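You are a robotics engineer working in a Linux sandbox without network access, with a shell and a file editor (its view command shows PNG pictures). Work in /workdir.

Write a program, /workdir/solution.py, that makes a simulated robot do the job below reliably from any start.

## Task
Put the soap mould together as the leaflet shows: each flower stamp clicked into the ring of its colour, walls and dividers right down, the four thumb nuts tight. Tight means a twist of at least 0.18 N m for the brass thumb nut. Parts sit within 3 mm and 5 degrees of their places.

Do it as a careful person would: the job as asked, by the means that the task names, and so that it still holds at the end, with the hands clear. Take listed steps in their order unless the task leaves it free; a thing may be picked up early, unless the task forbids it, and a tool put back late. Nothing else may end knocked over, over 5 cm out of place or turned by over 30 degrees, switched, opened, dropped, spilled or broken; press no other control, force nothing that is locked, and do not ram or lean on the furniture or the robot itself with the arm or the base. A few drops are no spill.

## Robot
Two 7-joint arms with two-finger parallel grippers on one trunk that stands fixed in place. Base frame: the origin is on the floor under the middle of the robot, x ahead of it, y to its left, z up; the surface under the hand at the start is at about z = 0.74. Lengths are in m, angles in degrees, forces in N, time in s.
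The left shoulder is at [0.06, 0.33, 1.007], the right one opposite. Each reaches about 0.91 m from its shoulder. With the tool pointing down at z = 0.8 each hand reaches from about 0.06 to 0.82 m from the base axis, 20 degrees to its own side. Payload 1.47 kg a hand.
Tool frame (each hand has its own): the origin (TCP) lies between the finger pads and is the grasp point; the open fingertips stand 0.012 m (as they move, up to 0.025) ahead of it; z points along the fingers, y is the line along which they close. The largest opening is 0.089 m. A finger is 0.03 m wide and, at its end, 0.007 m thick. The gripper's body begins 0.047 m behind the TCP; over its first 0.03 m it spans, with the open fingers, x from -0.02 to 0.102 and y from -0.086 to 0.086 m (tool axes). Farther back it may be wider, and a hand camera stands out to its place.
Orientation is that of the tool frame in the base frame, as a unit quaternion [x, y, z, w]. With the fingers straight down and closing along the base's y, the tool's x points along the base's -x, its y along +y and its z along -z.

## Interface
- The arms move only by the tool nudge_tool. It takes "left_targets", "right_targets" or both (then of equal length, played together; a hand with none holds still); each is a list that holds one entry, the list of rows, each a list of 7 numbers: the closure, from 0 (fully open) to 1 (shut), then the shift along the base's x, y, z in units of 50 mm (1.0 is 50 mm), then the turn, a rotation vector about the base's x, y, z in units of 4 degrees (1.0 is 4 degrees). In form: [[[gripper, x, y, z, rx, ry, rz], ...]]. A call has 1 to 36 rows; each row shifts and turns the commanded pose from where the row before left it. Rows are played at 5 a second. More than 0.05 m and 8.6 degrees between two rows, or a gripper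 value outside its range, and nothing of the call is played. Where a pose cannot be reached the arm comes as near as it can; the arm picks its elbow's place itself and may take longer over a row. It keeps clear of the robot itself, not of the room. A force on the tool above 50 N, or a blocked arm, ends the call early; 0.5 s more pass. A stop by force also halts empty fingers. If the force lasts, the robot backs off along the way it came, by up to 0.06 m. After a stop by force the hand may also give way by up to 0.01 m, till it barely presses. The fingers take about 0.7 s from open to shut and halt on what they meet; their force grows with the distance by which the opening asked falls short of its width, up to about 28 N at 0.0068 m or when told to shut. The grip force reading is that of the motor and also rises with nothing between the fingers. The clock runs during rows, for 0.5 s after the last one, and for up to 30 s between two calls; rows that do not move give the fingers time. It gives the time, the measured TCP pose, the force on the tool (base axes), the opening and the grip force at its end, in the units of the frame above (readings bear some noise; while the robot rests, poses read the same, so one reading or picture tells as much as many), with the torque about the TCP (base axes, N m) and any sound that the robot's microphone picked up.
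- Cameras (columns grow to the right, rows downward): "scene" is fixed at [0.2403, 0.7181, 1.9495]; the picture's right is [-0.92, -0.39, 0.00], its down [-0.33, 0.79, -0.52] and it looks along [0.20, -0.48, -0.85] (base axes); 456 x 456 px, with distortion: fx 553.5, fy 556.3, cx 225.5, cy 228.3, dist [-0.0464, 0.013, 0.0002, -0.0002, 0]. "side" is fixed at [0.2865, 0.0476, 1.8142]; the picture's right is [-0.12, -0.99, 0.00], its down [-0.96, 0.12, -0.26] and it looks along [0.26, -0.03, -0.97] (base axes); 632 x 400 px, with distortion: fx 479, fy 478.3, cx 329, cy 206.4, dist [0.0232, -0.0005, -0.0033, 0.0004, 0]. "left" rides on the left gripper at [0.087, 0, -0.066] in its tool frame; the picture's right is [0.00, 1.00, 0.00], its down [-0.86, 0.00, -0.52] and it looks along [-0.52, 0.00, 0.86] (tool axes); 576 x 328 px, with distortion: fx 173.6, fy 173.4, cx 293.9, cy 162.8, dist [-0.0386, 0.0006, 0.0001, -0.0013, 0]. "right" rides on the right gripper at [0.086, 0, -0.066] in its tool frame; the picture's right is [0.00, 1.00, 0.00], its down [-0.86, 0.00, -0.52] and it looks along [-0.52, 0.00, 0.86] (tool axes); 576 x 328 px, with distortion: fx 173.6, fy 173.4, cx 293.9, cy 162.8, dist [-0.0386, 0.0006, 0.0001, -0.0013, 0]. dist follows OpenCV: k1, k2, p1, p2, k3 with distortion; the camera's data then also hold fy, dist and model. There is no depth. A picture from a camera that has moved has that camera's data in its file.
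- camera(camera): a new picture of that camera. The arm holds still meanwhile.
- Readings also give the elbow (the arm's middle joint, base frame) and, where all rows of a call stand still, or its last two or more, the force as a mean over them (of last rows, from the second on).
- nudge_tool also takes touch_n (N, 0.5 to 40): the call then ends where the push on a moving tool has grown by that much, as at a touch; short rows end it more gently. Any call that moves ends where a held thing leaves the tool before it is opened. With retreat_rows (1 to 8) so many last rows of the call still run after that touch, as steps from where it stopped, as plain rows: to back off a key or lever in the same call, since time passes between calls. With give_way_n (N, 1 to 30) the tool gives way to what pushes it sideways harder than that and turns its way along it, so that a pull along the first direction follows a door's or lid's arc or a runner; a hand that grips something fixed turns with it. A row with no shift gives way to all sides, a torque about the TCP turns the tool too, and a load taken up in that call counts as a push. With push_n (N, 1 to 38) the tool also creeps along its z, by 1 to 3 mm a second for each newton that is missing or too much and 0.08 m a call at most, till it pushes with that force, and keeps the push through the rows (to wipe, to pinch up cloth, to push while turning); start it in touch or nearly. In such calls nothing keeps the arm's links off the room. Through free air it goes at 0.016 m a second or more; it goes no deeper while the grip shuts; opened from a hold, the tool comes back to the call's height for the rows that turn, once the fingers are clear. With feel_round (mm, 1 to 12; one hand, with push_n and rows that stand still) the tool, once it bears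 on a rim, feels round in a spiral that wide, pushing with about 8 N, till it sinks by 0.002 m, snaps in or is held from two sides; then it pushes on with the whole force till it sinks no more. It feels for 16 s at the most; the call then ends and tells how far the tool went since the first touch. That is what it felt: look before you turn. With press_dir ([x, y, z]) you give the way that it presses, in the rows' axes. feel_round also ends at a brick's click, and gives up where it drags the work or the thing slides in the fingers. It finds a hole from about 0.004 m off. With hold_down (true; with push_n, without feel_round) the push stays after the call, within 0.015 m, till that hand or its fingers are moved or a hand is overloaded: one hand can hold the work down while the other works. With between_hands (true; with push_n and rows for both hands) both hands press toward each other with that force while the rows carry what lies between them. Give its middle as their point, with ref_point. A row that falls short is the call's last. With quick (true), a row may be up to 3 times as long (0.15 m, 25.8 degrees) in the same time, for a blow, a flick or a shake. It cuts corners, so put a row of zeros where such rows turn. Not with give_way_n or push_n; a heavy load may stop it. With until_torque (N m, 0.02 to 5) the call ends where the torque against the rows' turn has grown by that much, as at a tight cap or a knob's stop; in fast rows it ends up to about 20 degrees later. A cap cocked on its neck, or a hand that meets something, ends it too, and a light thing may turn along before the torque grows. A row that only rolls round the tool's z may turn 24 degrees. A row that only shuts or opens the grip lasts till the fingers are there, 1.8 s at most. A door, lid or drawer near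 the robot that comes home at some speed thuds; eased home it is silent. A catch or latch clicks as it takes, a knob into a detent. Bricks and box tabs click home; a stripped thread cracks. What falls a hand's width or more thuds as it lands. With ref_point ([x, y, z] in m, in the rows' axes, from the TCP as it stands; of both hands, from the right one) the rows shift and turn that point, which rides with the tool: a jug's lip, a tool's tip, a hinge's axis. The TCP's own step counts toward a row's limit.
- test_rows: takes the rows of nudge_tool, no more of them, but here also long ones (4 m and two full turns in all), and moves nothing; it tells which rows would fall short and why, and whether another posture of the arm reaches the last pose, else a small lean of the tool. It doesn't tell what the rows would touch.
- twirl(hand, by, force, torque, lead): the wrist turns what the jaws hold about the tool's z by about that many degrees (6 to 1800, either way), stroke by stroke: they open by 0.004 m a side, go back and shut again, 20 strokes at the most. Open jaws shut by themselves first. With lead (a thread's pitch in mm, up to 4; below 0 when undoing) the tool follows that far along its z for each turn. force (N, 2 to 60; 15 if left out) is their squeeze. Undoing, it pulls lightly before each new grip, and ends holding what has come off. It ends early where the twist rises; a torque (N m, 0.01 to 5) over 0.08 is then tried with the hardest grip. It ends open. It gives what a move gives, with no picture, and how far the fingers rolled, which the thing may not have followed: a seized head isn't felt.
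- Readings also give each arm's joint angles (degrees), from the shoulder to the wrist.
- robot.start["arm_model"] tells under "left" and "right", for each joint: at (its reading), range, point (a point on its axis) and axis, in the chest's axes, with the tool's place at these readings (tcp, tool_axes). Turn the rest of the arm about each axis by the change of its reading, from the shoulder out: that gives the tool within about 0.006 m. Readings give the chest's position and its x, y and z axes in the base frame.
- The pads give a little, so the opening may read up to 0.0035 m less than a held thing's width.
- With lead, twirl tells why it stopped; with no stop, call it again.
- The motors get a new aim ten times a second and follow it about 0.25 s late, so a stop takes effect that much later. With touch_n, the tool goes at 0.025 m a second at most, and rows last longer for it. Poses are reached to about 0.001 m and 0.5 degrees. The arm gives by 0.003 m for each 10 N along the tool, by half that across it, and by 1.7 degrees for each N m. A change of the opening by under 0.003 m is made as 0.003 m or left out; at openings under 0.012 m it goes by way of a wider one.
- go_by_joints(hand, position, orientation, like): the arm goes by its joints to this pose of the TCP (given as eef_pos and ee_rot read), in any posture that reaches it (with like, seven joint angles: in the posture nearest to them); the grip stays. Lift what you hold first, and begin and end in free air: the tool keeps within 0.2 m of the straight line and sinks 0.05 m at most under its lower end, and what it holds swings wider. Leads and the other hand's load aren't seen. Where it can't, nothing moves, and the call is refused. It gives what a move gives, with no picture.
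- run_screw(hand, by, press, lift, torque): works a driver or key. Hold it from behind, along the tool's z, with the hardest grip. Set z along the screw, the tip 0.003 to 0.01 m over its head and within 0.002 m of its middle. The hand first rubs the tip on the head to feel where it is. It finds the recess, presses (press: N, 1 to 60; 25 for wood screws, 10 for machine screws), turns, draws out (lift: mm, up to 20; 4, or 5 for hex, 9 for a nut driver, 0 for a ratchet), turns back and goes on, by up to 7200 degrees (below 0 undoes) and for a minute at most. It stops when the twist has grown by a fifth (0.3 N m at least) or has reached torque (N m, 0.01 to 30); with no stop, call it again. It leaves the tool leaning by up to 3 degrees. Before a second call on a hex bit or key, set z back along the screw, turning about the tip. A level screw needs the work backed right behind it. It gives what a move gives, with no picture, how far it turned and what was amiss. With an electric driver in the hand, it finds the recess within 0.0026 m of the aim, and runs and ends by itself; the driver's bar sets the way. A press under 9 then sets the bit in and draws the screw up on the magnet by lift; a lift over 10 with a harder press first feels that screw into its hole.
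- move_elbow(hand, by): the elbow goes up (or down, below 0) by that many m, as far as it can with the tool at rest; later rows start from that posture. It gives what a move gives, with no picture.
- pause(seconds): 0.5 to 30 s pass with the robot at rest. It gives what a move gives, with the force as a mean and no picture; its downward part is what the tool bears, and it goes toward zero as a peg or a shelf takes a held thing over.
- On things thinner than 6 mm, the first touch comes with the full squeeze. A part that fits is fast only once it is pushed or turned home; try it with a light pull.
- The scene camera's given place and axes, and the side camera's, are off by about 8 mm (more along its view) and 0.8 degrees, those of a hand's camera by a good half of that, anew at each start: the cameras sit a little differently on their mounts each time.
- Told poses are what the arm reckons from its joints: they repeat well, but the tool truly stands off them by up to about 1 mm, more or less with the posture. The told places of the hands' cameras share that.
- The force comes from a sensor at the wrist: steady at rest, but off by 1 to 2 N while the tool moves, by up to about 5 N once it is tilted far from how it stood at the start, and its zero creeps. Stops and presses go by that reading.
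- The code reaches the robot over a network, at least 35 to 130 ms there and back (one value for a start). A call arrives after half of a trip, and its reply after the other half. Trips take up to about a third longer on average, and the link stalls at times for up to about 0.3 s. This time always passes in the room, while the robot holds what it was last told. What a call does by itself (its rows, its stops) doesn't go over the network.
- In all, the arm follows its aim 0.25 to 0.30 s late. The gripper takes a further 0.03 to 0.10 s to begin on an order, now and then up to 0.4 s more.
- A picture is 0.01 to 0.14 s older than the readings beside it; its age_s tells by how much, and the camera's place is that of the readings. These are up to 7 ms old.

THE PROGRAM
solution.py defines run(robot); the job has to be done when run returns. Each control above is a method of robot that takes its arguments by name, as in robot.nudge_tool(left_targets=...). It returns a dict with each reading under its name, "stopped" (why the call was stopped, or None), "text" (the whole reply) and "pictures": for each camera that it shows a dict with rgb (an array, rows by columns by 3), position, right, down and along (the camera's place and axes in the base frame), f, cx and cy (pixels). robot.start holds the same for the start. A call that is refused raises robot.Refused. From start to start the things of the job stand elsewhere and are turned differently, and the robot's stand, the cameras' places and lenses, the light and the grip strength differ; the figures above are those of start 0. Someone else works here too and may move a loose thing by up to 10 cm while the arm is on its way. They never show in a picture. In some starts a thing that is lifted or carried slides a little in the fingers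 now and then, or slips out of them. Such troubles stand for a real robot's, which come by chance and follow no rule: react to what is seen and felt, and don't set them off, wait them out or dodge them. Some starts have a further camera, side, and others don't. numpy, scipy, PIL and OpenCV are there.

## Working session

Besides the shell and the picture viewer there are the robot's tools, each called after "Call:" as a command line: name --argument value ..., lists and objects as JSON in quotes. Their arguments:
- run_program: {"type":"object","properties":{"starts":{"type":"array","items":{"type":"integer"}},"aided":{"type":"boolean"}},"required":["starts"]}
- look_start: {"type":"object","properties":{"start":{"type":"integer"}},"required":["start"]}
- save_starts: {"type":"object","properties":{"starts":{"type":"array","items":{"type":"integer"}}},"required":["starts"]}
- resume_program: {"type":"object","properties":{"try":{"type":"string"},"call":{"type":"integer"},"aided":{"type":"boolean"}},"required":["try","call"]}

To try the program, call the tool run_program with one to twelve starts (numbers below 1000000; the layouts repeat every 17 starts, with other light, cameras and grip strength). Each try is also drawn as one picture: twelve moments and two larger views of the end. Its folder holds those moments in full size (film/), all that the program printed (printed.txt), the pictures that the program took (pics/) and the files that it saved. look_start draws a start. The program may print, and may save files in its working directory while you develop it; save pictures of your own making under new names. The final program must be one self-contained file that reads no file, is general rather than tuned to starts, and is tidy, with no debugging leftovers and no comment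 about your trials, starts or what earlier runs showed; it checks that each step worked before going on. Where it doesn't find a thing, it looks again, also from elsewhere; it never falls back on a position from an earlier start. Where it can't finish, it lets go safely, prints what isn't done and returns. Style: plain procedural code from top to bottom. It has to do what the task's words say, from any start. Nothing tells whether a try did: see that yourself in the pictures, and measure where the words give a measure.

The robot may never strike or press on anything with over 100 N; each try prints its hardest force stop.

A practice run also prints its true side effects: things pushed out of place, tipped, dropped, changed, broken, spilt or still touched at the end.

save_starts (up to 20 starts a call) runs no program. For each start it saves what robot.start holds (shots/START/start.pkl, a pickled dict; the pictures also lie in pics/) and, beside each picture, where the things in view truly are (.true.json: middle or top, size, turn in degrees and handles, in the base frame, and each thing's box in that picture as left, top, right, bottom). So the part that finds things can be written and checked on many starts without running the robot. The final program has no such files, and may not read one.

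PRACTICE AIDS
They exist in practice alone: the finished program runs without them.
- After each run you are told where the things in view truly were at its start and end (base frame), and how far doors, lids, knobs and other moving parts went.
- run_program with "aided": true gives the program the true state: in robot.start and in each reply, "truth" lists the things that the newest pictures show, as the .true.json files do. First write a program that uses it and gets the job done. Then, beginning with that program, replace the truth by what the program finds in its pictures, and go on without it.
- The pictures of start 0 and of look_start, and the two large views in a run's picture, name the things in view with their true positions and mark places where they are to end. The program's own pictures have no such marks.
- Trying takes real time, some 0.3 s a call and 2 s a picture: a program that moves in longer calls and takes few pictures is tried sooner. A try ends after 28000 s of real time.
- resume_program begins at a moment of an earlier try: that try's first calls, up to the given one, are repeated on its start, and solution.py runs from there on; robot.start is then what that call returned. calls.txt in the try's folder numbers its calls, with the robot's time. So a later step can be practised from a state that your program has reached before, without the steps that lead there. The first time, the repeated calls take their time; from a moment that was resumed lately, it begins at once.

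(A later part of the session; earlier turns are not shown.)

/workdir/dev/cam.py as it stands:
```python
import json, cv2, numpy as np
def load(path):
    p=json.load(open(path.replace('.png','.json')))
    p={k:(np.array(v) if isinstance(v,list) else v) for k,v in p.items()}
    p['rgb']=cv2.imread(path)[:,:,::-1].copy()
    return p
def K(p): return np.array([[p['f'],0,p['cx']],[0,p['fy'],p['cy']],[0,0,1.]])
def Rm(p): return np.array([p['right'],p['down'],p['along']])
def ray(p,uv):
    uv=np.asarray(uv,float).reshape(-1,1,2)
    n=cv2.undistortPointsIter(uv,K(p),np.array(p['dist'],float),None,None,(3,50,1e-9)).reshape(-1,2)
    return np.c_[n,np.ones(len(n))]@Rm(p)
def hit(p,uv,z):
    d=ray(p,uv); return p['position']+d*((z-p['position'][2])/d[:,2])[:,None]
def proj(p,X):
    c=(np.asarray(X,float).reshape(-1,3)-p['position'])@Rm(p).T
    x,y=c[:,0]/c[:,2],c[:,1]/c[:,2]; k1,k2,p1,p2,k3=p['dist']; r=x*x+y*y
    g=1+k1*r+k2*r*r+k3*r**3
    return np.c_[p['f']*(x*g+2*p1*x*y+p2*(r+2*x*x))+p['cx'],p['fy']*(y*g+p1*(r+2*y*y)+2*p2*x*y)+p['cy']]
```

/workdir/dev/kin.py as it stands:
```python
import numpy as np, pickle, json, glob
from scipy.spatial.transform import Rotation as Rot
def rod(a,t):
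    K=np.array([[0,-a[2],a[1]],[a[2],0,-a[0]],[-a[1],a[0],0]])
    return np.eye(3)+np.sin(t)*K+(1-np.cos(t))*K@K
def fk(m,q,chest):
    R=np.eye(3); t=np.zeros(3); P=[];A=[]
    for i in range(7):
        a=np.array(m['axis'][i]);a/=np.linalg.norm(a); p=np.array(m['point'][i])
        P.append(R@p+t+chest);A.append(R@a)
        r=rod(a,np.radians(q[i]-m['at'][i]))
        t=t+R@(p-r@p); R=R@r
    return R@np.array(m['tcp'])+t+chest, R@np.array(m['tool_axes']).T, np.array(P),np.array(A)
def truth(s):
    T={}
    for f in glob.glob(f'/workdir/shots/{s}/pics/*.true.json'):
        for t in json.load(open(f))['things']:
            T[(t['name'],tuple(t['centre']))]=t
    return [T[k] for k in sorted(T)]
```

```bash
cd /workdir; cat src/35_plan.py src/40_motion.py
```

```text
# ---------------------------------------------------------------- planning

def bearing(hand, T):
    """The direction from the shoulder to the wrist with the tool at T."""
    x, y, _ = apply(T, [0, 0, -0.247]) - SHOULDER[hand]
    return np.degrees(np.arctan2(y, x))


def stretch(hand, T):
    """How far from the shoulder the wrist's middle is with the tool at T."""
    out = apply(T, [0, 0, -0.247]) - SHOULDER[hand]
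    along = out @ T[:3, 2]
    return np.hypot(along, norm(out - along * T[:3, 2]) - 0.076)


def drawn_in(hand, T):
    """T, shifted toward the shoulder as far as the arm's reach demands."""
    inward = (SHOULDER[hand] - T[:3, 3])[:2]
    while stretch(hand, T) > REACH:
        T = pose(*(0.002 * inward / norm(inward))) @ T
    return T


def forearm(hand, T):
    """The forearm's direction in the tool's frame, with the tool at T and the elbow up."""
    upper, lower, far = 0.2975, 0.351, stretch(hand, T)
    climb = np.arcsin(np.clip((apply(T, [0, 0, -0.247]) - SHOULDER[hand])[2] / far, -1, 1))
    slope = climb - np.arccos(min(1, (far ** 2 + lower ** 2 - upper ** 2) / (2 * far * lower))) - np.radians(13)
    return apply(pose(yaw=bearing(hand, T)), [np.cos(slope), 0, np.sin(slope)]) @ T[:3, :3]


def strain(hand, T):
    """How awkward it is for this arm to work at T; infinite where it can't."""
    far = stretch(hand, T)
    if not 0.1 < far < EASY_REACH or T[1, 3] * SIDE[hand] < -0.2:
        return np.inf
    x, y, z = forearm(hand, T)
    spare = min(np.degrees(np.arctan2(abs(y), -x)), abs(wrap(yaw_of(T) - bearing(hand, T))))  # of the last joint
    if spare < 12 or z > np.cos(np.radians(15)):
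        return np.inf
    return max(0, 50 - spare) / 25 + max(0, far - 0.55) * 10 + max(0, -0.17 - T[1, 3] * SIDE[hand]) * 60


def grips(part, roll, any_grip):
    """Ways to take the part from above when it is rolled over by this angle, a multiple of a quarter turn.

    A way tells the tool's pose in the part's frame (grip), the part's in the tool's once the fingers have drawn it
    straight (held), the opening before and after, and a cost. Without any_grip, only those that suit its place.
    """
    kind, size, found = part["kind"], size_of(part, roll), []
    x, z = (0, 0) if roll else KINDS[kind]["grip"]
    if kind in ROUND:
        yaws, shifts = range(0, 360, 90 if roll % 180 else 15), [0] + [-0.005, 0.005, -0.01, 0.01] * any_grip
    else:
        yaws = (0, 180)
        shifts = [0] + [-0.02, 0.02] * (any_grip or kind in ONE_WAY) + [-0.04, 0.04, -0.06, 0.06, -0.075, 0.075] * any_grip
    leans = [0] + [-10, 10, -20, 20, -30, 30, -40, 40] * any_grip
    slants = [0] + [-3, 3, -6, 6] * (kind in DIVIDERS or any_grip and kind in ONE_WAY)
    slants += [-15, 15, -25, 25] * (kind in DIVIDERS and not roll)
    clearance = 0 if size[2] < 0.005 else 0.0015
    foot = inv(resting(part, 0, 0, 0, 0, roll))
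    for yaw, margin in product(yaws, (0.024, 0.012, 0.006)[:2 + any_grip]):
        thick = size[0] if yaw % 180 else size[1]
        points = np.vstack([gripper_points(thick), finger_points(thick + margin)])
        for shift, lean, slant in product(shifts, leans, slants):
            straight = pose(yaw=yaw) @ tool_pose(x + shift, 0, z, 0, lean)
            T = straight @ about((0, 0, 0.015), rolled(slant))
            lift = max(0, clearance - apply(T, points)[:, 2].min())
            held = inv(foot @ raised(straight, lift))
            rim = apply(held, (0, 0, extent(part)[1, 2] - 0.0055))
            if kind not in ROUND or abs(rim[0]) < 0.012 and rim[2] < fingertip(thick) - 0.003:
                cost = abs(shift) * 100 + abs(lean) / 5 + abs(slant) ** 0.7 + (0.024 / margin - 1)
                found.append({"cost": cost, "grip": foot @ raised(T, lift), "held": held,
                              "opening": thick + margin, "thick": thick})
    return found


def grasps(part, any_grip, roll=0):
    """Those of the grips with which a hand can take the part where it lies; the best ones first."""
    near, found = others(part), []
    for way in grips(part, roll, any_grip):
        T = part["pose"] @ way["grip"]
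        strains = {hand: strain(hand, T) for hand in SIDE if T[2, 2] < -0.65}
        points = apply(T, gripper_points(way["opening"]))
        if min(strains.values(), default=np.inf) < np.inf and points[:, 2].min() > TABLE:
            room = min(gap(np.vstack([points, points + 0.02 * way_in(T)]), near), gap(apply(T, hand_points()), [part]))
            cost = way["cost"] + max(0, 0.01 - room) * 400 + 10 * (1 + T[2, 2] + abs(T[2, 1]))
            found += [dict(way, hand=hand, cost=cost + s + state["random"].uniform(0, 2 * max(0, state["setbacks"] - 1)))
                      for hand, s in strains.items() if s < np.inf and room > 0.001]
    return sorted(found, key=lambda way: way["cost"])


def way_in(T):
    """The steepest direction along which the open fingers can come to T."""
    return (0, 0, 1) - T[2, 1] * T[:3, 1]


def handovers(part):
    """Ways to take a long part that lies on its side and pass it to the other hand, which then has it by its top."""
    found, roll = [], 90 * np.sign(part["pose"][2, 1])
    seconds = [way for way in grips(part, 0, False)
               if np.allclose(way["held"] @ way["grip"], np.eye(4)) and way["opening"] > way["thick"] + 0.02]
    for first, second in product(grasps(part, True, roll), seconds):
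        between = first["held"] @ second["grip"]
        apart = np.abs(apply(between, [(0, 0, 0.025), (0, -0.086, -0.047), (0, 0.086, -0.047)])[:, 0]).min()
        if between[0, 0] > 0.9 and between[1, 3] * SIDE[first["hand"]] > 0 and apart > 0.054:
            found.append(dict(second, first=first, hand=OTHER[first["hand"]], cost=first["cost"] + second["cost"] + 5))
    return sorted(found, key=lambda way: way["cost"])


def settings(part, ways, rolls):
    """The best of these ways, each with a roll at which the hand can stand the part on the table that way."""
    found = []
    for way, roll in product(ways, rolls):
        T = resting(part, 0, 0, 0, 0, roll) @ inv(way["held"])
        fall = max(0, -apply(T, finger_points(way["thick"]))[:, 2].min())
        if abs(T[2, 1]) < 0.1 and T[2, 2] < -0.3 and apply(T, hand_points())[:, 2].min() + fall > 0.003:
            found.append(dict(way, roll=roll, cost=way["cost"] + 300 * fall + abs(wrap(4 * roll)) / 20))
    found.sort(key=lambda way: way["cost"])
    return sorted((way for hand in SIDE for way in [w for w in found if w["hand"] == hand][:25]), key=lambda way: way["cost"])


def rightings(part):
    """Ways to take the part and stand it upright; a round one that lies upside down, first on its rim."""
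    turns = quarters(part)
    if turns and part["kind"] not in ROUND:
        return settings(part, handovers(part), [0])
    return settings(part, grasps(part, True, 90 * turns), [[0], [0, 20], [90], [0, -20]][turns])


def plan_fitting(part, place, ways):
    """The best of these ways to take the part and put it in that place: (cost, way, place)."""
    kind, plans = part["kind"], [(np.inf,)]
    turns = range(0, 360, 45) if kind == "nut" else (0,) if kind in ONE_WAY else (0, 180)
    for way, turn in product(ways, turns):
        turned = place @ pose(yaw=turn - (yaw_of(way["grip"]) if kind in ROUND else 0))
        start, T = part["pose"] @ way["grip"], state["board"]["pose"] @ turned @ inv(way["held"])
        cost = way["cost"] + strain(way["hand"], raised(T, KINDS[kind]["entry"])) + 0.3 * (way["hand"] != state["busy"])
        cost += abs(wrap(yaw_of(T) - yaw_of(start))) / 300 + 10 * norm((T - start)[:2, 3]) ** 2
        plans.append((cost, way, turned))
    return min(plans, key=lambda plan: plan[0])


def can_be_fitted(part):
    ways = grasps(part, False)
    return any(plan_fitting(part, place, ways)[0] < np.inf for place in open_places(part["kind"], part["colour"]))


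def plan_step(parts):
    """Shares the open places out among the parts; gives the best part that can be fitted now, with its plan."""
    places, plans = open_places(parts[0]["kind"]), {}
    for i, part in enumerate(parts):
        ways, own = grasps(part, False), open_places(part["kind"], part["colour"])
        if part["kind"] in DIVIDERS and not ways:
            ways = handovers(part)
        for j, place in enumerate(places):
            plans[i, j] = plan_fitting(part, place, ways if any(np.allclose(place, p) for p in own) else [])
    costs = np.reshape([min(plan[0], 100) for plan in plans.values()], (len(parts), -1))
    i, j = min(zip(*linear_sum_assignment(costs)), key=lambda pair: costs[pair])
    return (parts[i], *plans[i, j][1:]) if costs[i, j] < 100 else None


def untilted(T):
    return tool_pose(*T[:3, 3], yaw_of(T))


def free_places(part, roll, keep_off=()):
    """Spots on the table, the nearest first, where the part would have room round it: (x, y, z, heading)."""
    cells = np.mgrid[0.3:0.7:0.02, -0.5:0.5:0.02].reshape(2, -1).T
    turns = [0] if part["kind"] in ROUND and not quarters(part) else sorted(range(-150, 181, 30), key=abs)
    margin = 0.07 if part["kind"] in ROUND and quarters(part) else 0.015
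    for (x, y), turn in product(cells[np.argsort(norm(cells - centre(part)[:2], axis=1))], turns):
        spot = (x, y, TABLE, attitude(part["pose"])[0] + turn)
        points = outline(dict(part, pose=resting(part, *spot, roll)))
        if (all(on_table(points + margin * d) for d in np.vstack([np.eye(3)[:2], -np.eye(3)[:2]]))
                and gap(points, others(part, pose(x, y)) + list(keep_off)) > 0.028):
            yield spot


def plan_shift(part, ways, suits=None, keep_off=()):
    """One of these ways and a free spot to put the part on, where it suits if that test is given: (way, pose) or None."""
    here, tests = part["pose"], 0
    for spot in free_places(part, ways[0]["roll"], keep_off) if ways else ():
        for way in ways:
            goal = resting(part, *spot, way["roll"])
            T = goal @ inv(way["held"])
            if strain(way["hand"], T) < 1.3 and gap(apply(T, hand_points()), others(part, goal, 0.4)) > 0.008:
                part["pose"], tests = goal, tests + 1
                good = suits is None or suits(part)
                part["pose"] = here
                if good:
                    return way, goal
                break
        if tests > 150:
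            break


def places_of(kind):
    """Where parts of this kind belong, in the board's frame."""
    both_ends = {"side wall": pose(y=-STUD_Y), "end wall": pose(0.087, yaw=90),
                 "cross divider": pose(0.0275, yaw=90), "bar": pose(STUD_X, 0, WALL, 90)}
    if kind in both_ends:
        return [both_ends[kind], pose(yaw=180) @ both_ends[kind]]
    return {"stamp": [pose(x, y) for x, y in RINGS], "long divider": [pose()],
            "nut": [pose(x, y, WALL + BAR) for x, y in STUDS]}[kind]


def plan_board():
    """Where the board should stand for every place on it to be in reach, and the parts in its way there."""
    board, options = state["board"], []
    loose = [b for b in state["bodies"] if b is not board and "place" not in b]
    points = [apply(inv(board["pose"]), outline(b))[:, :2] for b in loose]
    kinds = {b["kind"] for b in loose} - {"rack"}
    nearer = {kind: "left" if np.mean([b["pose"][1, 3] for b in loose if b["kind"] == kind]) > 0 else "right" for kind in kinds}
    for dx, dy in np.mgrid[-20:1, -16:17].reshape(2, -1).T / 100:
        T, cost = pose(dx, dy) @ board["pose"], 5 * np.hypot(dx, dy) + bool(dx or dy)
        for kind in kinds:
            x, z = KINDS[kind]["grip"]
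            for place in places_of(kind):
                G = T @ place @ tool_pose(0, 0, z + KINDS[kind]["entry"], 0)
                able = [hand for hand in SIDE if stretch(hand, G) < EASY_REACH - abs(x) - (0.012 if dx or dy else 0.004)]
                cost += np.inf if len(able) < 1 + (kind in DIVIDERS) else \
                    (nearer[kind] not in able) * {"nut": 0.3, "stamp": 0.5, "side wall": 5}.get(kind, 1.5)
        if cost < np.inf and (not (dx or dy) or on_table(apply(T, [(x, y, 0) for x in (-0.095, 0.095) for y in (-0.07, 0.07)]))):
            way = np.linspace(0.1, 1, 10)[:, None, None] * (inv(board["pose"]) @ T)[:2, 3]
            room = [(np.abs(p - way) - (0.13, 0.105)).max(2).min() for p in points]
            now = [(np.abs(p) - (0.13, 0.105)).max(1).min() for p in points]
            met = [b for b, r, n in zip(loose, room, now) if r < min(0.012, n - 0.002)]
            if not any(b["kind"] in DIVIDERS + ("rack",) for b in met):
                options.append((cost + sum(1 if b["kind"] in ROUND else 2 for b in met), T, met))
    if not options:
        raise Trouble("there is no spot for the board that brings all its places into reach")
    return min(options, key=lambda option: option[0])[1:]


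# ---------------------------------------------------------------- moving the arms

def call(name, **arguments):
    try:
        reply = getattr(state["robot"], name)(**arguments)
    except state["robot"].Refused as refusal:
        raise Trouble(f"{name} was refused: {refusal}")
    if "left_eef_pos" in reply:
        state["reading"] = reply
    state["snapped"] |= "snap" in str(reply.get("heard"))
    return reply


def read(hand, name):
    return np.array(state["reading"][f"{hand}_{name}"], float)


def tool(hand):
    T = np.eye(4)
    T[:3, :3] = Rotation.from_quat(read(hand, "ee_rot")).as_matrix()
    T[:3, 3] = read(hand, "eef_pos")
    return T


def look(hand):
    return make_shot(hand, call("camera", camera=hand)["pictures"][hand])


def route(start, goal, step, turn=None):
    """Poses from start to goal, with a rest there."""
    turn = wrap(yaw_of(goal) - yaw_of(start)) if turn is None else turn
    shift = (goal - start)[:3, 3]
    first, last = (untwist(inv(untilted(T)) @ T) for T in (start, goal))
    count = int(max(1, np.ceil(norm(shift) / step), np.ceil(np.hypot(turn, np.degrees(norm(last - first))) / 8)))
    return [tool_pose(*(start[:3, 3] + k * shift), yaw_of(start) + k * turn) @ twist(first + k * (last - first))
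            for k in np.arange(1, count + 1) / count] + [goal]


def winding(hand, goal):
    """How far the tool turns to goal, the way round that keeps the wrist's last joint off its ends."""
    start = state["aim"][hand]
    now = bearing(hand, start) + 180 + SIDE[hand] * read(hand, "joint angles")[6]
    return bearing(hand, goal) + (yaw_of(goal) - bearing(hand, goal)) % 360 - now - wrap(yaw_of(start) - now)


def play(hand, poses, **options):
    """Sends the tool through these poses; tells why it stopped short, if it did."""
    for i in range(0, len(poses), 36):
        rows = []
        for T in poses[i:i + 36]:
            aim = state["aim"][hand]
            turn = Rotation.from_matrix(T[:3, :3] @ aim[:3, :3].T).as_rotvec(degrees=True)
            rows.append([float(v) for v in (state["closure"][hand], *(T - aim)[:3, 3] / 0.05, *turn / 4)])
            state["aim"][hand] = T
        reply = call("nudge_tool", **{f"{hand}_targets": [rows]}, **options)
        if reply["stopped"] or "out of reach" in reply["text"]:
            state["aim"][hand] = tool(hand)
            return reply["stopped"] or "out of reach"


def move(hand, poses, **options):
    """A run through free air, as far out as the arm reaches."""
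    poses = [drawn_in(hand, T) for T in poses]
    for _ in range(2):
        stopped = play(hand, poses, **options)
        state["aim"][hand] = tool(hand)
        miss = norm((tool(hand) - poses[-1])[:3, 3])
        if stopped or miss > 0.025:
            raise Trouble(f"the {hand} arm did not get to its place ({stopped})")
        if miss < 0.0015:
            break
        poses = route(tool(hand), poses[-1], 0.01)


def rise(hand, by):
    move(hand, route(state["aim"][hand], raised(state["aim"][hand], by), 0.015))


def travel(hand, goal, part=None, via=None):
    """Goes to goal over all that is on the table, with the part if given.

    It turns on its way between the two points via; if there are none, short of the leaflet.
    """
    start, above = state["aim"][hand], []
    for T in (start, goal):
        points = [apply(T, gripper_points(0))] + ([outline(dict(part, pose=T @ part["held"]))] if part else [])
        above.append(raised(T, max(0, CLEAR_Z - np.vstack(points)[:, 2].min())))
    a, d = above
    via = [(min(T[0, 3], TURN_X), T[1, 3]) for T in above] if via is None else via
    b, c = (pose(x - T[0, 3], y - T[1, 3]) @ T for T, (x, y) in zip(above, via))
    step = 0.03 if part else 0.04
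    move(hand, route(start, a, 0.02) + route(a, b, step)[:-1] + route(b, c, step, winding(hand, goal))[:-1]
         + route(c, d, step) + route(d, goal, 0.02))


def set_posture(hand, goal):
    """Goes to goal by the joints, with the elbow up."""
    wound = (yaw_of(goal) - bearing(hand, goal)) % 360
    like = [-SIDE[hand] * bearing(hand, goal), 0, 0, 110, 0, 70, SIDE[hand] * (wound - 180)]
    call("go_by_joints", hand=hand, position=goal[:3, 3].tolist(), like=[float(q) for q in like],
         orientation=Rotation.from_matrix(goal[:3, :3]).as_quat().tolist())
    state["aim"][hand] = tool(hand)


def rest_pose(hand):
    return tool_pose(0.42, 0.42 * SIDE[hand], 1.04, 270 * SIDE[hand])


def park(hand):
    if norm((tool(hand) - rest_pose(hand))[:3, 3]) > 0.03:
        travel(hand, rest_pose(hand))


def use(hand):
    """Takes the other arm out of the way."""
    park(OTHER[hand])
    state["busy"] = hand


def settle(hand, goal):
    """Corrects the aim till the tool reads goal; a small hop gets each correction past the arm's dead band."""
    for _ in range(4):
        miss = untwist(inv(tool(hand)) @ goal)
        if norm(miss[:2]) < 0.0003 and abs(miss[2]) < 0.0007 and np.degrees(norm(miss[3:])) < 0.2:
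            break
        aim = state["aim"][hand] @ twist(miss)
        stopped = play(hand, route(state["aim"][hand], raised(aim, 0.003), 0.01)[:-1] + [aim] * 2)
        if stopped:
            raise Trouble(f"the {hand} arm did not get to its place ({stopped})")


def set_opening(hand, width):
    state["closure"][hand] = float(np.clip(1 - width / WIDEST, 0, 1))
    play(hand, [state["aim"][hand]] * 2)


def bear_down(hand, force, floor):
    """Sinks in small steps, giving way sideways, till the tool bears with this force, is at floor or hears a snap."""
    zero, state["snapped"] = read(hand, "wrist_force"), False
    inward = (SHOULDER[hand] - tool(hand)[:3, 3])[:2]
    for _ in range(80):
        push = read(hand, "wrist_force") - zero
        if push[2] > force or tool(hand)[2, 3] < floor or state["snapped"]:
            break
        step = np.clip((force - push[2]) * 0.0004, 0.0012, 0.004)
        aside = 0.0003 * push[:2] * (norm(push[:2]) > 1.2)
        if push[2] > 3:  # under a load the arm would wander outward
            aside += 0.35 * step * inward / norm(inward)
        if play(hand, [pose(*aside, -step) @ state["aim"][hand]]):
            break
    play(hand, route(state["aim"][hand], tool(hand), 0.01))
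    state["aim"][hand] = tool(hand)
```

```bash
cd /workdir; cat src/50_job.py; cat dev/log.py dev/x_common.py dev/x_drop.py dev/t9.py dev/build.sh dev/ed.py
```

```text
# ---------------------------------------------------------------- looking round

def look_from(hand, views):
    """Pictures from these views: (x, y, z, yaw), the yaw as for the left hand."""
    use(hand)
    shots = []
    for x, y, z, yaw in views:
        travel(hand, drawn_in(hand, tool_pose(x, y, z, yaw * SIDE[hand])))
        shots.append(look(hand))
    return shots


def look_over_table(hand):
    """Pictures of this hand's half of the table; each time from slightly different places."""
    dx, dy = 0.03 * np.sin(np.array([2.0, 1.1]) * state["troubles"])
    return look_from(hand, [(x + dx, (y + dy) * SIDE[hand], z, yaw) for x, y, z, yaw in TABLE_VIEWS])


def look_round_board(hand):
    x, y = state["board"]["pose"][:2, 3]
    return look_from(hand, [(x, y, z, yaw) for z, yaw in BOARD_VIEWS])


def look_round(T):
    """Near pictures of the place T from six sides."""
    hand, shots = "left" if T[1, 3] > 0 else "right", []
    use(hand)
    set_opening(hand, WIDEST)
    for turn in range(30, 360, 60):
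        yaw = bearing(hand, tool_pose(*T[:3, 3], 0)) - SIDE[hand] * turn
        x, y, _ = apply(pose(*T[:3, 3], yaw), (-0.07, 0, 0))
        travel(hand, drawn_in(hand, tool_pose(np.clip(x, 0.32, 0.68), y, 0.9, yaw)))
        shots.append(look(hand))
    return shots


def look_from_flank(hand, T):
    """A picture by the other hand of the side of a long part at T."""
    helper, side = OTHER[hand], -SIDE[hand]
    x, y = (0, 0.17) if abs(T[0, 0]) > 0.7 else (-0.2, 0.09)
    goal = drawn_in(helper, tool_pose(T[0, 3] + x, T[1, 3] + side * y, 0.94, 270 * side, 25))
    if norm((tool(helper) - goal)[:3, 3]) > 0.02:
        set_opening(helper, WIDEST)
        travel(helper, goal)
    return look(helper)


def find_board(shots):
    """Finds the board for the first time and learns the cameras' colours and mounts; gives the near pictures."""
    for hand in SIDE:
        learn_table_tint(hand, [s for s in shots if s["hand"] == hand])
    for _, x, y, yaw in candidates(shots, "board", "brown", 2):
        state["board"], near, shares = {"kind": "board", "pose": pose(x, y, TABLE + BOARD, yaw)}, [], []
        for hand in (state["busy"], OTHER[state["busy"]]):
            near += look_round_board(hand)
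            shares.append(calibrate(hand, [s for s in shots + near if s["hand"] == hand]))
        if min(shares) > 0.65:
            state["bodies"] = [state["board"]]
            state["rings"] = ring_colours(near)
            return near
    raise Trouble("the board is not to be seen")


def measure_mould(shots, groups=()):
    """Fits the board with what is on it, and any further groups; tells how well the pictures agree with it.

    A second hand's camera is placed by what it sees of the mould, for the arms don't reckon quite alike.
    """
    board, helpers = state["board"], [s["hand"] for s in shots if s["hand"] != state["busy"]][:len(shots) == 2]
    mounts = dict(state["mount"])
    set_mould(pose(*board["pose"][:2, 3], TABLE + BOARD, yaw_of(board["pose"])))
    fit(shots, [(mould(), board["pose"], (3, 3, 0.5, 0.01, 0.01, 1))] + list(groups), (6, 3, 2, 2), helpers)
    for shot in shots:
        shot["told"] = eye(shot) @ inv(mounts[shot["hand"]])
    state["mount"] = mounts
    shares, counts = np.array([agreement(shots, body) for body in mould()]).T
    return shares @ counts / max(counts.sum(), 40)


def find_board_again(shots):
    """Finds the board, which may have been moved."""
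    before, results = state["board"]["pose"], []
    starts = [pose(x, y, TABLE + BOARD, yaw_of(before) + wrap(2 * (yaw - yaw_of(before))) / 2)
              for _, x, y, yaw in candidates(shots, "board", "brown", 2)]
    for start in [before] + starts:
        set_mould(start)
        fit(shots, [(mould(), start, (10, 10, 0.01, 0.01, 0.01, 3))], (10, 7))
        results.append((measure_mould(shots), state["board"]["pose"]))
    share, best = max(results, key=lambda result: result[0])
    set_mould(best if share > 0.6 else before)
    if share <= 0.6:
        raise Trouble("the board is not to be seen")


def survey():
    """Finds the board and all the loose parts anew."""
    first = state["busy"] or "left"
    shots = look_over_table(first) + look_over_table(OTHER[first])
    if state["bodies"]:
        find_board_again(shots)
    else:
        shots += find_board(shots)
    state["bodies"] = mould() + [b for b in state["bodies"] if b["kind"] == "rack"]
    for kind, colour, count in KIT:
        find(shots, kind, colour, count - sum(b.get("colour") == colour for b in mould()))
    sort_dividers(shots)
    map_table(shots)


# ---------------------------------------------------------------- handling parts

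def holds(hand, part):
    thick = KINDS[part["kind"]]["thick"]
    return max(thick - 0.006, 0.0012) < read(hand, "opening") < thick + 0.004


def take(hand, part, grip, opening):
    """Closes the fingers on the part, having seen on the way and at the last moment that it is there.

    It gives False, with the hand over the part, if that lies the other way round than was thought.
    """
    use(hand)
    set_opening(hand, opening)
    travel(hand, raised(part["pose"] @ grip, HOVER))
    yaw, shots = yaw_of(part["pose"]), []
    for last in (False, True):
        shots.append(look(hand))
        if min(measure(shots, part, (6, 3, 2, 2)), agreement(shots[-1:], part)[0]) < 0.55:
            raise Trouble(f"the {part['kind']} is not where it was")
        if abs(wrap(yaw_of(part["pose"]) - yaw)) > 90:
            return False
        if not last or norm((part["pose"] @ grip - tool(hand))[:3, 3]) > 0.0015:
            move(hand, route(state["aim"][hand], part["pose"] @ grip, 0.005), touch_n=6)
    set_opening(hand, 0)
    if not holds(hand, part):
        raise Trouble(f"the fingers missed the {part['kind']}")
    part["held"] = inv(untilted(grip) if part["kind"] in DIVIDERS else grip)
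    return True


def let_go(hand):
    set_opening(hand, read(hand, "opening") + 0.012)


def put_down(hand, part, spot):
    goal = spot @ inv(part["held"])
    travel(hand, raised(goal, 0.015), part)
    bear_down(hand, 4, goal[2, 3] - 0.01)
    let_go(hand)
    part["pose"] = pose((tool(hand) - goal)[0, 3], (tool(hand) - goal)[1, 3]) @ spot
    rise(hand, HOVER)


def shift_part(part, hand, grip, opening, spot):
    if take(hand, part, grip, opening):
        put_down(hand, part, spot)
        if measure([look(hand)], part, (6, 3, 2, 2)) < 0.55:
            raise Trouble(f"the {part['kind']} is not where it was put")


def stud_grip(hand):
    """Where this hand takes the nearer stud on its side of the board."""
    studs = apply(state["board"]["pose"], [(x, y, KINDS["board"]["grip"][2]) for x, y in STUDS])
    near = studs[np.argsort(studs[:, 0])[:2]]
    return tool_pose(*near[np.argmax(near[:, 1] * SIDE[hand])], 270 * SIDE[hand])


def shift_board(goal):
    """Slides the board toward goal by two of its studs; a short way only, if just one is in reach."""
    board = state["board"]
    hands = [hand for hand in SIDE if strain(hand, stud_grip(hand)) < np.inf]
    if not hands:
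        raise Trouble("the board is out of reach")
    use(hands[0])
    for hand in hands:
        set_opening(hand, 0.035)
        travel(hand, raised(stud_grip(hand), HOVER))
        if measure_mould([look(hand)]) < 0.55:
            raise Trouble("the board is not where it was")
        move(hand, route(state["aim"][hand], stud_grip(hand), 0.005), touch_n=6)
    for hand in hands:
        set_opening(hand, 0)
        if not holds(hand, board):
            raise Trouble("the fingers missed the board's stud")
    shift, start = (goal - board["pose"])[:2, 3], tool(hands[0])
    shift *= 1 if len(hands) == 2 else min(1, 0.04 / norm(shift))
    rows = [[1.0, *(float(v) for v in shift / 34 / 0.05), 0, 0, 0, 0]] * 34 + [[1.0] + [0] * 6] * 2
    stopped = call("nudge_tool", touch_n=25, **{f"{hand}_targets": [rows] for hand in hands})["stopped"]
    set_mould(pose(*(tool(hands[0]) - start)[:2, 3]) @ board["pose"])
    for hand in hands:
        state["aim"][hand] = tool(hand)
        let_go(hand)
        rise(hand, HOVER)
    if measure_mould([look(hand) for hand in hands]) < 0.55 or stopped:
        raise Trouble("the board did not follow the hands")


def measure_load(hand, part, flank):
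    """Measures the held part and the mould together; with flank, the other hand looks too."""
    part["pose"] = tool(hand) @ part["held"]
    shots = ([look_from_flank(hand, part["pose"])] if flank else []) + [look(hand)]
    spread = (2, 2, 2, 0.3, 0.3, 0.01) if part["kind"] in ROUND else (2, 0.5, 2, 0.2, 1.5, 0.5)
    share = measure_mould(shots, [([part], tool(hand), spread)])
    if not holds(hand, part) or agreement(shots, part)[0] < 0.5:
        raise Trouble(f"the {part['kind']} has slipped in the fingers")
    part["held"] = inv(tool(hand)) @ part["pose"]
    if share < 0.4:
        raise Trouble("the board is not where it was")


def line_up(hand, part, over, flank):
    """Brings the held part, which is near it, to the pose over in the board's frame."""
    for _ in range(3):
        measure_load(hand, part, flank)
        goal = state["board"]["pose"] @ over @ inv(part["held"])
        miss = untwist(inv(goal) @ tool(hand))
        settle(hand, goal)
        if norm(miss[:2]) < 0.003 and np.degrees(norm(miss[3:])) < 2:
            return


def way_round(hand, place):
    """Two points by which a nut gets to its stud without passing over the mould's cavities."""
    board = state["board"]["pose"]
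    x, y, _ = apply(inv(board), tool(hand)[:3, 3])
    first, second = apply(board, [(x, np.copysign(max(abs(y), 0.135), y), 0), (place[0, 3], np.copysign(0.135, y), 0)])
    return [(min(first[0], TURN_X), first[1]), second[:2]]


def insert(hand, part, place):
    """Lowers the held part into its place; where it bears on something, it tries again a little aside."""
    kind, entry = part["kind"], KINDS[part["kind"]]["entry"]
    travel(hand, state["board"]["pose"] @ place @ pose(z=entry + 0.012) @ inv(part["held"]), part,
           way_round(hand, place) if kind == "nut" else None)
    for tries, (x, y) in enumerate(((0, 0), (0, 0), (0.0015, 0), (-0.0015, 0), (0, 0.0015), (0, -0.0015))):
        line_up(hand, part, place @ pose(x, y, entry + 0.006), kind in DIVIDERS or tries and kind in ONE_WAY)
        home = (state["board"]["pose"] @ place @ inv(part["held"]))[2, 3] + entry * (kind == "nut")
        bear_down(hand, 3 if kind == "nut" else 10, home - 0.005)
        if kind not in ROUND and 0.002 < tool(hand)[2, 3] - home < entry - 0.008:
            bear_down(hand, 20, home - 0.005)
        if not holds(hand, part):
            raise Trouble(f"the {kind} has slipped out of the fingers")
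        if tool(hand)[2, 3] - home < 0.004:
            return
        rise(hand, home + entry + 0.01 - tool(hand)[2, 3])
    raise Trouble(f"the {kind} does not go into its place")


def click_in(hand, place):
    """Presses the stamp at this place home with the shut fingers."""
    top = (state["board"]["pose"] @ place)[2, 3] + STAMP + fingertip(0)
    rise(hand, top + 0.014 - tool(hand)[2, 3])
    set_opening(hand, 0)
    for _ in range(2):
        bear_down(hand, 43, top - 0.004)
        if state["snapped"]:
            return
    raise Trouble("the stamp did not click")


def tighten(hand):
    for _ in range(6):
        reply = call("twirl", hand=hand, by=1800, force=15, torque=0.25, lead=1.25)
        state["aim"][hand], state["closure"][hand] = tool(hand), float(1 - read(hand, "opening") / WIDEST)
        if reply["stopped"]:
            break
    if "torque asked" not in str(reply["stopped"]):
        raise Trouble(f"the nut did not come tight ({reply['stopped']})")


def check_seat(hand, part, place):
    """Looks whether the part sits in its place; from then on it counts as part of the mould."""
    part["pose"] = state["board"]["pose"] @ place
    shots = [look(hand)] + ([look_from_flank(hand, part["pose"])] if part["kind"] in DIVIDERS else [])
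    spread = (1.5, 1.5, 2, 0.1, 0.1, 0.01) if part["kind"] in ROUND else (1.5, 1.5, 2, 0.1, 1, 0.7)
    measure_mould(shots, [([part], part["pose"], spread)])
    off = untwist(inv(state["board"]["pose"] @ place) @ part["pose"])
    if agreement(shots, part)[0] < 0.5 or np.abs(off[:3]).max() > 0.003 or np.degrees(norm(off[3:])) > 3:
        raise Trouble(f"the {part['kind']} does not sit right")
    part["place"], part["pose"] = place, state["board"]["pose"] @ place @ pose(*off[:2], 0, np.degrees(off[5]))


def fit_part(part, hand, grip, opening, place):
    if not take(hand, part, grip, opening):
        return
    origin = part["pose"]
    try:
        insert(hand, part, place)
    except Trouble:
        if holds(hand, part):
            put_down(hand, part, origin)
        raise
    if part["kind"] == "nut":
        tighten(hand)
    else:
        let_go(hand)
    if part["kind"] == "stamp" and not state["snapped"]:
        click_in(hand, place)
    rise(hand, 0.05)
    check_seat(hand, part, place)


# ---------------------------------------------------------------- the job

def open_places(kind, colour=None):
    """The places for this kind that are still empty; for a stamp, the rings of its colour."""
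    taken = [b["place"][:3, 3] for b in mould() if b["kind"] == kind]
    return [place for i, place in enumerate(places_of(kind))
            if all(norm(place[:3, 3] - p) > 0.01 for p in taken)
            and (kind != "stamp" or colour in (None, state["rings"][i]))]


def bring_board():
    """Brings the board to where both arms can work on it, clearing its way first."""
    goal, met = plan_board()
    for part in met:
        way = [dict(state["board"], pose=state["board"]["pose"] + k * (goal - state["board"]["pose"])) for k in (0.5, 1)]
        plan = plan_shift(part, keep_off=way)
        if plan is None:
            raise Trouble(f"a {part['kind']} is in the board's way")
        shift_part(part, *plan)
    if not np.allclose(goal, state["board"]["pose"], atol=0.005):
        shift_board(goal)


def advance(kind):
    """Fits a part of this kind, or shifts one to where it can be taken for that."""
    parts = sorted((p for p in loose() if p["kind"] == kind), key=lambda p: p["pose"][0, 3])
    if not parts:
        raise Trouble(f"no {kind} is to be seen")
    plan = plan_step(parts)
    if plan:
        return fit_part(*plan)
    for part in parts:
        plan = plan_shift(part, open_places(kind, part["colour"]))
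        if plan:
            return shift_part(part, *plan)
    raise Trouble(f"no {kind} can be taken")


def withdraw():
    """Lets go and lifts the hands clear."""
    for hand in SIDE:
        state["aim"][hand] = tool(hand)
        if state["closure"][hand] == 1:
            let_go(hand)
        if tool(hand)[2, 3] < CLEAR_Z + 0.02:
            rise(hand, CLEAR_Z + 0.03 - tool(hand)[2, 3])


def assemble():
    for hand in SIDE:
        set_posture(hand, rest_pose(hand))
    while True:
        try:
            withdraw()
            survey()
            if len(mould()) == 1:
                bring_board()
            for kind in STEPS:
                for _ in range(16):
                    if open_places(kind):
                        advance(kind)
                if open_places(kind):
                    raise Trouble(f"the work on the {kind}s does not get on")
            return
        except Trouble as trouble:
            state["troubles"] += 1
            gather(trouble)
            if state["troubles"] > 5:
                raise
            print(f"Looking again: {trouble}.")


def run(robot):
    state.update({"robot": robot, "reading": robot.start, "shapes": make_shapes(), "bodies": [], "table tint": {},
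                  "mount": {hand: np.eye(4) for hand in SIDE}, "closure": {hand: 0.0 for hand in SIDE},
                  "busy": None, "snapped": False, "troubles": 0})
    state["aim"] = {hand: tool(hand) for hand in SIDE}
    try:
        assemble()
        print("The mould is assembled.")
    except Trouble as trouble:
        left = [f"{len(open_places(kind))} x {kind}" for kind in STEPS if open_places(kind)] if state["bodies"] else STEPS
        print(f"Not finished: {trouble}. Still to be fitted: {', '.join(left)}.")
    try:
        withdraw()
        for hand in SIDE:
            park(hand)
    except Trouble as trouble:
        print(f"The hands are not back at rest: {trouble}.")


# ================= dev logging
import pickle, time, traceback
np.set_printoptions(precision=1,suppress=True,linewidth=250)
N=[0]; SKIP_TWIRL=False
def mm(T): return untwist(T)*([1000]*3+[57.296]*3)
def P(T): return '(%.1f %.1f %.1f y%.1f)'%(*(T[:3,3]*1000),yaw_of(T))
def note(*a): print('#%d t%.0f'%(N[0],state['reading']['t']),*a,flush=True,file=open('log.txt','a'))
def extra(r):
    return ' / '.join(l for l in r['text'].split('\n') if not l.startswith(('left_','right_','t:','chest','pictures','left joints','right joints'))).replace('; the commanded pose now lies on the row\'s line, as far along as the tool got','')[:400]
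def hook(name):
    def deco(f):
        old=globals()[name]; globals()[name]=lambda *a,**k: f(old,*a,**k)
    return deco
TRACE=[]
@hook('call')
def _(old,name,**k):
    N[0]+=1; r=old(name,**k); e=extra(r) if name!='camera' else ''
    h=state['busy'] or 'left'
    if e: note('   !',name,P(tool(h)),'o%.1f'%(read(h,'opening')*1000),e)
    TRACE.append((tool(h)[2,3]*1000,*read(h,'wrist_force')))
    return r
SH=[]
@hook('agreement')
def _(old,shots,b):
    r=old(shots,b); SH.append((b['kind'],r)); return r
@hook('measure')
def _(old,shots,b,reaches=(5,3,2)):
    T=b['pose']; SH.clear(); r=old(shots,b,reaches)
    if len(reaches)==4: note('   measure',b['kind'],mm(inv(T)@b['pose'])[[0,1,2,5]],*['%.2f/%d'%x for _,x in SH])
    return r
@hook('measure_mould')
def _(old,shots,groups=()):
    T=state['board']['pose']; Ts=[g[0][0]['pose'] for g in groups]; r=old(shots,groups)
    note('   mould',mm(inv(T)@state['board']['pose'])[[0,1,2,5]],'%.2f'%r,*['| %s %s %.2f/%d'%(g[0][0]['kind'],mm(inv(t)@g[0][0]['pose']),*agreement(shots,g[0][0])) for g,t in zip(groups,Ts)])
    return r
@hook('calibrate')
def _(old,h,shots):
    r=old(h,shots); note('calibrate',h,'%.2f'%r,mm(state['mount'][h]),P(state['board']['pose'])); return r
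@hook('survey')
def _(old):
    t=time.process_time(); old(); note('survey cpu%.0f'%(time.process_time()-t),state['rings'][::2],*['%s %.0f,%.0f,%.0f;'%(b['kind'],*b['pose'][:2,3]*1000,yaw_of(b['pose'])) for b in state['bodies']])
@hook('bear_down')
def _(old,h,force,floor):
    TRACE.clear(); z=read(h,'wrist_force'); old(h,force,floor); T=np.array(TRACE); T[:,1:]-=z
    note('   bear',force,'floor%.1f'%(floor*1000),'end',P(tool(h)),'side%.1f'%norm(T[:,1:3],axis=1).max(),'n%d'%len(T),' '.join('%.1f:%.0f'%(a,d) for a,b,c,d in T[-9:]))
def saver():
    pickle.dump({k:v for k,v in state.items() if k not in('robot','reading','shapes')},open('state%d.pkl'%N[0],'wb'))
@hook('fit_part')
def _(old,part,h,grip,o,place):
    note('== FIT',part['kind'],part['colour'],h,P(part['pose']),'->',P(state['board']['pose']@place),'grip',P(grip),'o%.0f'%(o*1000)); saver(); return old(part,h,grip,o,place)
@hook('shift_part')
def _(old,part,h,grip,o,spot):
    note('== SHIFT',part['kind'],h,P(part['pose']),'->',P(spot),'grip',P(grip),'tilt%.0f'%np.degrees(np.arccos(-grip[2,2]))); saver(); return old(part,h,grip,o,spot)
@hook('shift_board')
def _(old,goal):
    note('== BOARD',P(state['board']['pose']),'->',P(goal)); saver(); old(goal); note('   board at',P(state['board']['pose']))
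@hook('holds')
def _(old,h,part):
    r=old(h,part)
    if not r: note('   NOT HELD o%.1f'%(read(h,'opening')*1000))
    return r
@hook('tighten')
def _(old,h):
    return old(h)
_init=Trouble.__init__
def _t(self,*a): _init(self,*a); note('TROUBLE',*a,[f.name for f in traceback.extract_stack()[4:-1] if f.name not in('_','<lambda>')][-5:]); saver()
Trouble.__init__=_t
PICS={}
@hook('make_shot')
def _(old,h,p):
    PICS[N[0]]=(h,dict(p,rgb=cv2.imencode('.png',np.asarray(p['rgb']))[1]),float(read(h,'opening')),tool(h))
    for k in sorted(PICS)[:-30]: del PICS[k]
    return old(h,p)
def keep(tag,count,**more):
    pickle.dump(dict(pics=[PICS[k] for k in sorted(PICS)[-count:]],state={k:v for k,v in state.items() if k not in('robot','shapes','reading')},
                     reading={k:v for k,v in state['reading'].items() if k!='pictures'},**more),open('%s%d.pkl'%(tag,N[0]),'wb'))


def init(robot):
    state.update({"robot": robot, "reading": robot.start, "shapes": make_shapes(), "bodies": [], "table tint": {},
                  "mount": {hand: np.eye(4) for hand in SIDE}, "closure": {hand: 0.0 for hand in SIDE},
                  "busy": None, "snapped": False, "troubles": 0})
    state["aim"] = {hand: tool(hand) for hand in SIDE}
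def tell(h,tag=''):
    T=tool(h); note('   at',tag,h,P(T),'wound %.0f'%((yaw_of(T)-bearing(h,T))%360),'s%.3f'%stretch(h,T),'joints',np.rint(read(h,'joint angles')).astype(int),'elbow',read(h,'elbow')*100)
def rolled(T,r): return T@twist([0,0,0,np.radians(r),0,0])


def drop(part,where,lean,roll,height,rng):
    ways=grasps(part,False)
    if not ways: return
    _,h,grip,o=ways[0]; origin=part['pose']
    if where=='table':
        spots=[s for s,_ in zip(free_places(part),range(120)) if strain(h,s@grip)<1.5 and s[0,3]>.47]
        spot=spots[rng.integers(len(spots))] if spots else origin
    elif where=='board': spot=pose(*(state['board']['pose'][:2,3]+rng.uniform(-.07,.07,2)),TABLE,yaw_of(origin)+rng.uniform(-40,40))
    elif where=='edge':
        b=state['board']['pose'][:2,3]; spot=pose(b[0]-.04,b[1]+np.sign(origin[1,3]-b[1])*rng.uniform(.105,.145),TABLE,yaw_of(origin)+rng.uniform(-40,40))
    else: spot=pose(*rng.uniform(-.02,.02,2))@origin@pose(yaw=rng.uniform(-25,25))
    note('== DROP',part['kind'],where,lean,roll)
    if not take(h,part,grip,o): return
    G=at_height(spot@grip,.84+grip[2,3]); G=drawn_in(h,rolled(tool_pose(*G[:3,3],yaw_of(G) if not lean else bearing(h,G)+90*SIDE[h],lean),roll))
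    try:
        travel(h,raised(G,height-.1),part)
    except Trouble: pass
    T=tool(h)@part['held']; set_opening(h,.07); rise(h,.03)
    state['bodies']=[b for b in state['bodies'] if b is not part]
    look_round(T); keep('drop',6,part=dict(part,pose=T),where=where)
def run(robot):
    state.update({"robot": robot, "reading": robot.start, "shapes": make_shapes(), "bodies": [], "table tint": {},
                  "mount": {hand: np.eye(4) for hand in SIDE}, "closure": {hand: 0.0 for hand in SIDE},
                  "busy": None, "snapped": False, "troubles": 0})
    state["aim"] = {hand: tool(hand) for hand in SIDE}
    for h in SIDE: set_posture(h,rest_pose(h))
    survey(); keep('survey',18)
    b=state['board']['pose']; rng=np.random.default_rng(int(b[0,3]*1e4))
    plans={'long divider':[('here',0,0,.1)],'cross divider':[('table',0,0,.1),('board',0,0,.1)],'stamp':[('board',0,0,.1),('table',-80,0,.06),('edge',0,0,.1),('table',-85,0,.06),('board',-20,0,.1),('table',-90,0,.06)],
           'nut':[('table',-70,0,.07),('table',-50,0,.09),('board',-30,0,.1),('table',-75,0,.1)],
           'end wall':[('table',0,30,.1),('here',0,10,.1)],'side wall':[('table',0,35,.1),('edge',0,0,.1)],'bar':[('edge',0,0,.1),('here',0,30,.1)]}
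    for kind,ps in plans.items():
        for part,p in zip([q for q in loose() if q['kind']==kind],ps):
            try: drop(part,*p,rng)
            except Trouble:
                try: withdraw()
                except Trouble: pass
from lib import *
for f in sorted(glob.glob('/tmp/found_*'))[int(sys.argv[1])::2]:
    ok,p,found=pickle.load(open(f,'rb'))
    if not ok: continue
    r,s,n=f[11:-4].split('_'); d,sh=unpack(f'/workdir/runs/{r}_start{s}/drop{n}.pkl'); state['bodies']=state['bodies']+found; state.update(random=np.random.default_rng(0),setbacks=0)
    for q in found:
        if q is p and q['kind']=='stamp' and wrong_face(sh,q): q['pose']=q['pose']@about(middle(q),np.diag([1,-1,-1,1]))
        straighten(q,d['part']['pose'])
    t=time.process_time(); a=plan_step([p]); what='fit'
    if not a:
        w=rightings(p); a=plan_shift(p,w) if p['kind'] not in DIVIDERS else None; what='right(%d)'%len(w)
    if not a:
        roll=90*quarters(p); w=settings(p,grasps(p,True,roll),[roll]); a=plan_shift(p,w,rightings); what+=' shift(%d)'%len(w)
    way=[x for x in a if isinstance(x,dict) and 'grip' in x][0] if a else None
    print(r,s,n,p['kind'],attitude(p['pose']).round(),centre(p).round(3),what,'NONE' if not a else '%s c%.1f roll %s %s'%(way['hand'],way['cost'],way.get('roll'),'HO'*('first' in way)),'t%.1f'%(time.process_time()-t),flush=True)
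#!/bin/sh
cd /workdir; cat src/*.py "$@" > solution.py; python3 -m py_compile solution.py
import re
def sub(f,a,b,n=1):
    f='/workdir/'+f; s=open(f).read(); assert a in s,(f,a); open(f,'w').write(s.replace(a,b,n))
def func(name,new):
    import glob
    for f in sorted(glob.glob('/workdir/src/*.py')):
        s=open(f).read(); m=re.search(r'^def %s\(.*?(?=^def |^# -----|\Z)'%name,s,re.S|re.M)
        if m:
            tail='\n\n\n' if m.end()<len(s) or not f.endswith('job.py') else '\n'
            open(f,'w').write(s[:m.start()]+(new.strip('\n')+tail if new else '')+s[m.end():]); return
    raise KeyError(name)
def show(*names):
    import glob
    s=''.join(open(f).read() for f in sorted(glob.glob('/workdir/src/*.py')))
    for name in names: print(re.search(r'^def %s\(.*?(?=^def |^# -----|\Z)'%name,s,re.S|re.M).group(0).rstrip()+'\n')
if __name__=='__main__':
    import sys; show(*sys.argv[1:])
```

```bash
cd /workdir/dev; cat lib.py x_joints.py resume.py; ls /tmp/found_* | wc -l; ls ../runs | tail -30
```

```text
import glob,pickle,time,sys
src=''.join(open(f).read() for f in sorted(glob.glob('/workdir/src/*.py')))
exec(compile(src,'all_src','exec'))
from kin import truth
np.set_printoptions(precision=2,suppress=True,linewidth=170)
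def reset():
    state.update(shapes=make_shapes(),bodies=[],mount={h:np.eye(4) for h in SIDE}); state['table tint']={}
def mm(T): return untwist(T)*([1000]*3+[57.296]*3)
def draw(s,bodies,sc=3,flip=True):
    im=cv2.resize(s['image'][:,:,::-1].clip(0,255).astype(np.uint8),None,fx=sc,fy=sc,interpolation=cv2.INTER_CUBIC)
    for b in bodies:
        E,uv,n=visible_edges(s,b)
        if not len(uv): continue
        off,g=seek_edges(s,E,uv,n,2)
        for p,o,gg in zip(uv,off,g):
            cv2.circle(im,tuple(np.rint(((p+.5)*sc-.5)*16).astype(int)),14,(255,0,0) if gg<=5 else (0,255,0) if abs(o)<.8 else (0,0,255),-1,cv2.LINE_AA,4)
    return im[::-1,::-1].copy() if flip else im
def tposes(T):
    out=[]
    for t in T:
        x,y,z=t['centre']; a=t['yaw']; n=t['name']
        k='board' if 'board' in n else 'side wall' if 'side' in n else 'end wall' if 'end' in n else 'bar' if 'bar' in n else 'long divider' if 'long div' in n else 'cross divider' if 'cross' in n else 'stamp'
        P=pose(x,y,.76 if k=='board' else t['foot_top_z'][0],a)
        if k=='bar': P=P@pose(yaw=90)
        out.append((k,n,P))
    return out
from cam import load
def survey_shots(s):
    f=glob.glob(f'/workdir/runs/008_start{s}/survey.pkl')
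    if f: return [make_shot(h,p) for h,p in pickle.load(open(f[0],'rb'))[0]]
    fs=[f for f in sorted(glob.glob(f'/workdir/runs/017_start{s}/pics/*.png')) if '/000_' not in f][:10]
    return [make_shot('left' if 'left' in f else 'right',load(f)) for f in fs]
STARTS=list(range(17,28))+[30,31,32,33]
def calibrated(s):
    reset(); shots=survey_shots(s)
    for h in SIDE: learn_table_tint(h,[q for q in shots if q['hand']==h])
    c=candidates(shots,'board','brown',1); b=dict(kind='board',pose=pose(c[0][1],c[0][2],.76,c[0][3])); state['bodies']=[b]; state['board']=b
    fit(shots,[([b],(20,20,.01,.01,.01,5))],(10,10,7,5,3,2,2),['left','right'])
    return shots
def runpics(run):
    d=glob.glob(f'/workdir/runs/{run}')[0]
    calls=[l.split() for l in open(d+'/calls.txt')]
    cams=[int(c[0]) for c in calls if c[3]=='camera']
    fs=sorted([f for f in glob.glob(d+'/pics/*.png') if '/000_' not in f],key=lambda f:int(f.split('/')[-1].split('_')[0]))
    return dict(zip(cams,fs))
def runshot(run,n):
    f=runpics(run)[n]; return make_shot('left' if 'left' in f.split('/')[-1] else 'right',load(f))
def runstate(run,n):
    state.clear(); state.update(pickle.load(open(glob.glob(f'/workdir/runs/{run}')[0]+f'/state{n}.pkl','rb'))); state['shapes']=make_shapes()
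def masked(s,bodies,sc=2):
    im=draw(s,bodies,sc,False); m=cv2.resize((~s['clear']).astype(np.uint8),None,fx=sc,fy=sc,interpolation=0)>0; im[m]=im[m]*.7+np.array([60,0,60]); return im[::-1,::-1].copy()
def unpack(f):
    d=pickle.load(open(f,'rb')); state.clear(); state.update(d['state']); state['shapes']=make_shapes(); shots=[]
    for h,p,o,T in d['pics']:
        state['reading']={h+'_opening':o,h+'_eef_pos':T[:3,3],h+'_ee_rot':Rotation.from_matrix(T[:3,:3]).as_quat()}
        shots.append(make_shot(h,dict(p,rgb=cv2.imdecode(p['rgb'],1))))
    state['reading']=d['reading']; return d,shots
def run(robot):
    init(robot)
    state['mount']=pickle.load(open('/workdir/runs/021_start121/state93.pkl','rb'))['mount']
    for h in SIDE: set_posture(h,rest_pose(h))
    set_opening('right',.025); travel('right',tool_pose(.5,0,.9,180))
    travel('left',tool_pose(.5,.12,.9,270,45)); look('left'); keep('finger',1,other=tool('right')); tell('left')
    travel('left',tool_pose(.5,.25,1.0,270,55)); look('left'); keep('finger',1,other=tool('right')); tell('left')
    for h in SIDE: park(h)
    h='right'
    for x,y in ((.38,-.3),(.5,-.4),(.62,-.3),(.5,0),(.38,-.05)):
      for d,lean in ((270,-70),(235,-70),(305,-70),(90,-70),(125,-70)):
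        try:
            T=tool_pose(x,y,.9,0); G=tool_pose(x,y,.88,bearing(h,T)+d,lean)
            travel(h,drawn_in(h,untilted(G))); travel(h,G); tell(h,'L %s %s %s %s'%(x,y,d,lean)); travel(h,drawn_in(h,untilted(G))); tell(h,'      back')
            if read(h,'joint angles')[5]<20: set_posture(h,rest_pose(h))
        except Trouble: tell(h,'FAIL %s %s %s %s'%(x,y,d,lean)); set_posture(h,rest_pose(h))


# ================= dev resume
def resume_state(robot,run,n):
    state.update(pickle.load(open('/workdir/runs/%s/state%d.pkl'%(run,n),'rb')))
    state.update(robot=robot,reading=robot.start,shapes=make_shapes(),troubles=0); N[0]=n
    state['aim']={h:tool(h) for h in SIDE}
def go_on():
    try:
        for kind in STEPS:
            for _ in range(16):
                if open_places(kind): advance(kind)
        print('done')
    except Trouble as t: print('trouble',t)
77
017_start33
018_start34
018_start36
018_start39
018_start50
019_start34
020_start100
020_start101
020_start102
020_start103
020_start104
020_start105
020_start106
020_start107
020_start108
020_start109
020_start110
020_start111
021_start119
021_start120
021_start121
021_start123
021_start130
021_start131
022_start121
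023_start121
024_start121
024_start122
024_start124
024_start130
```

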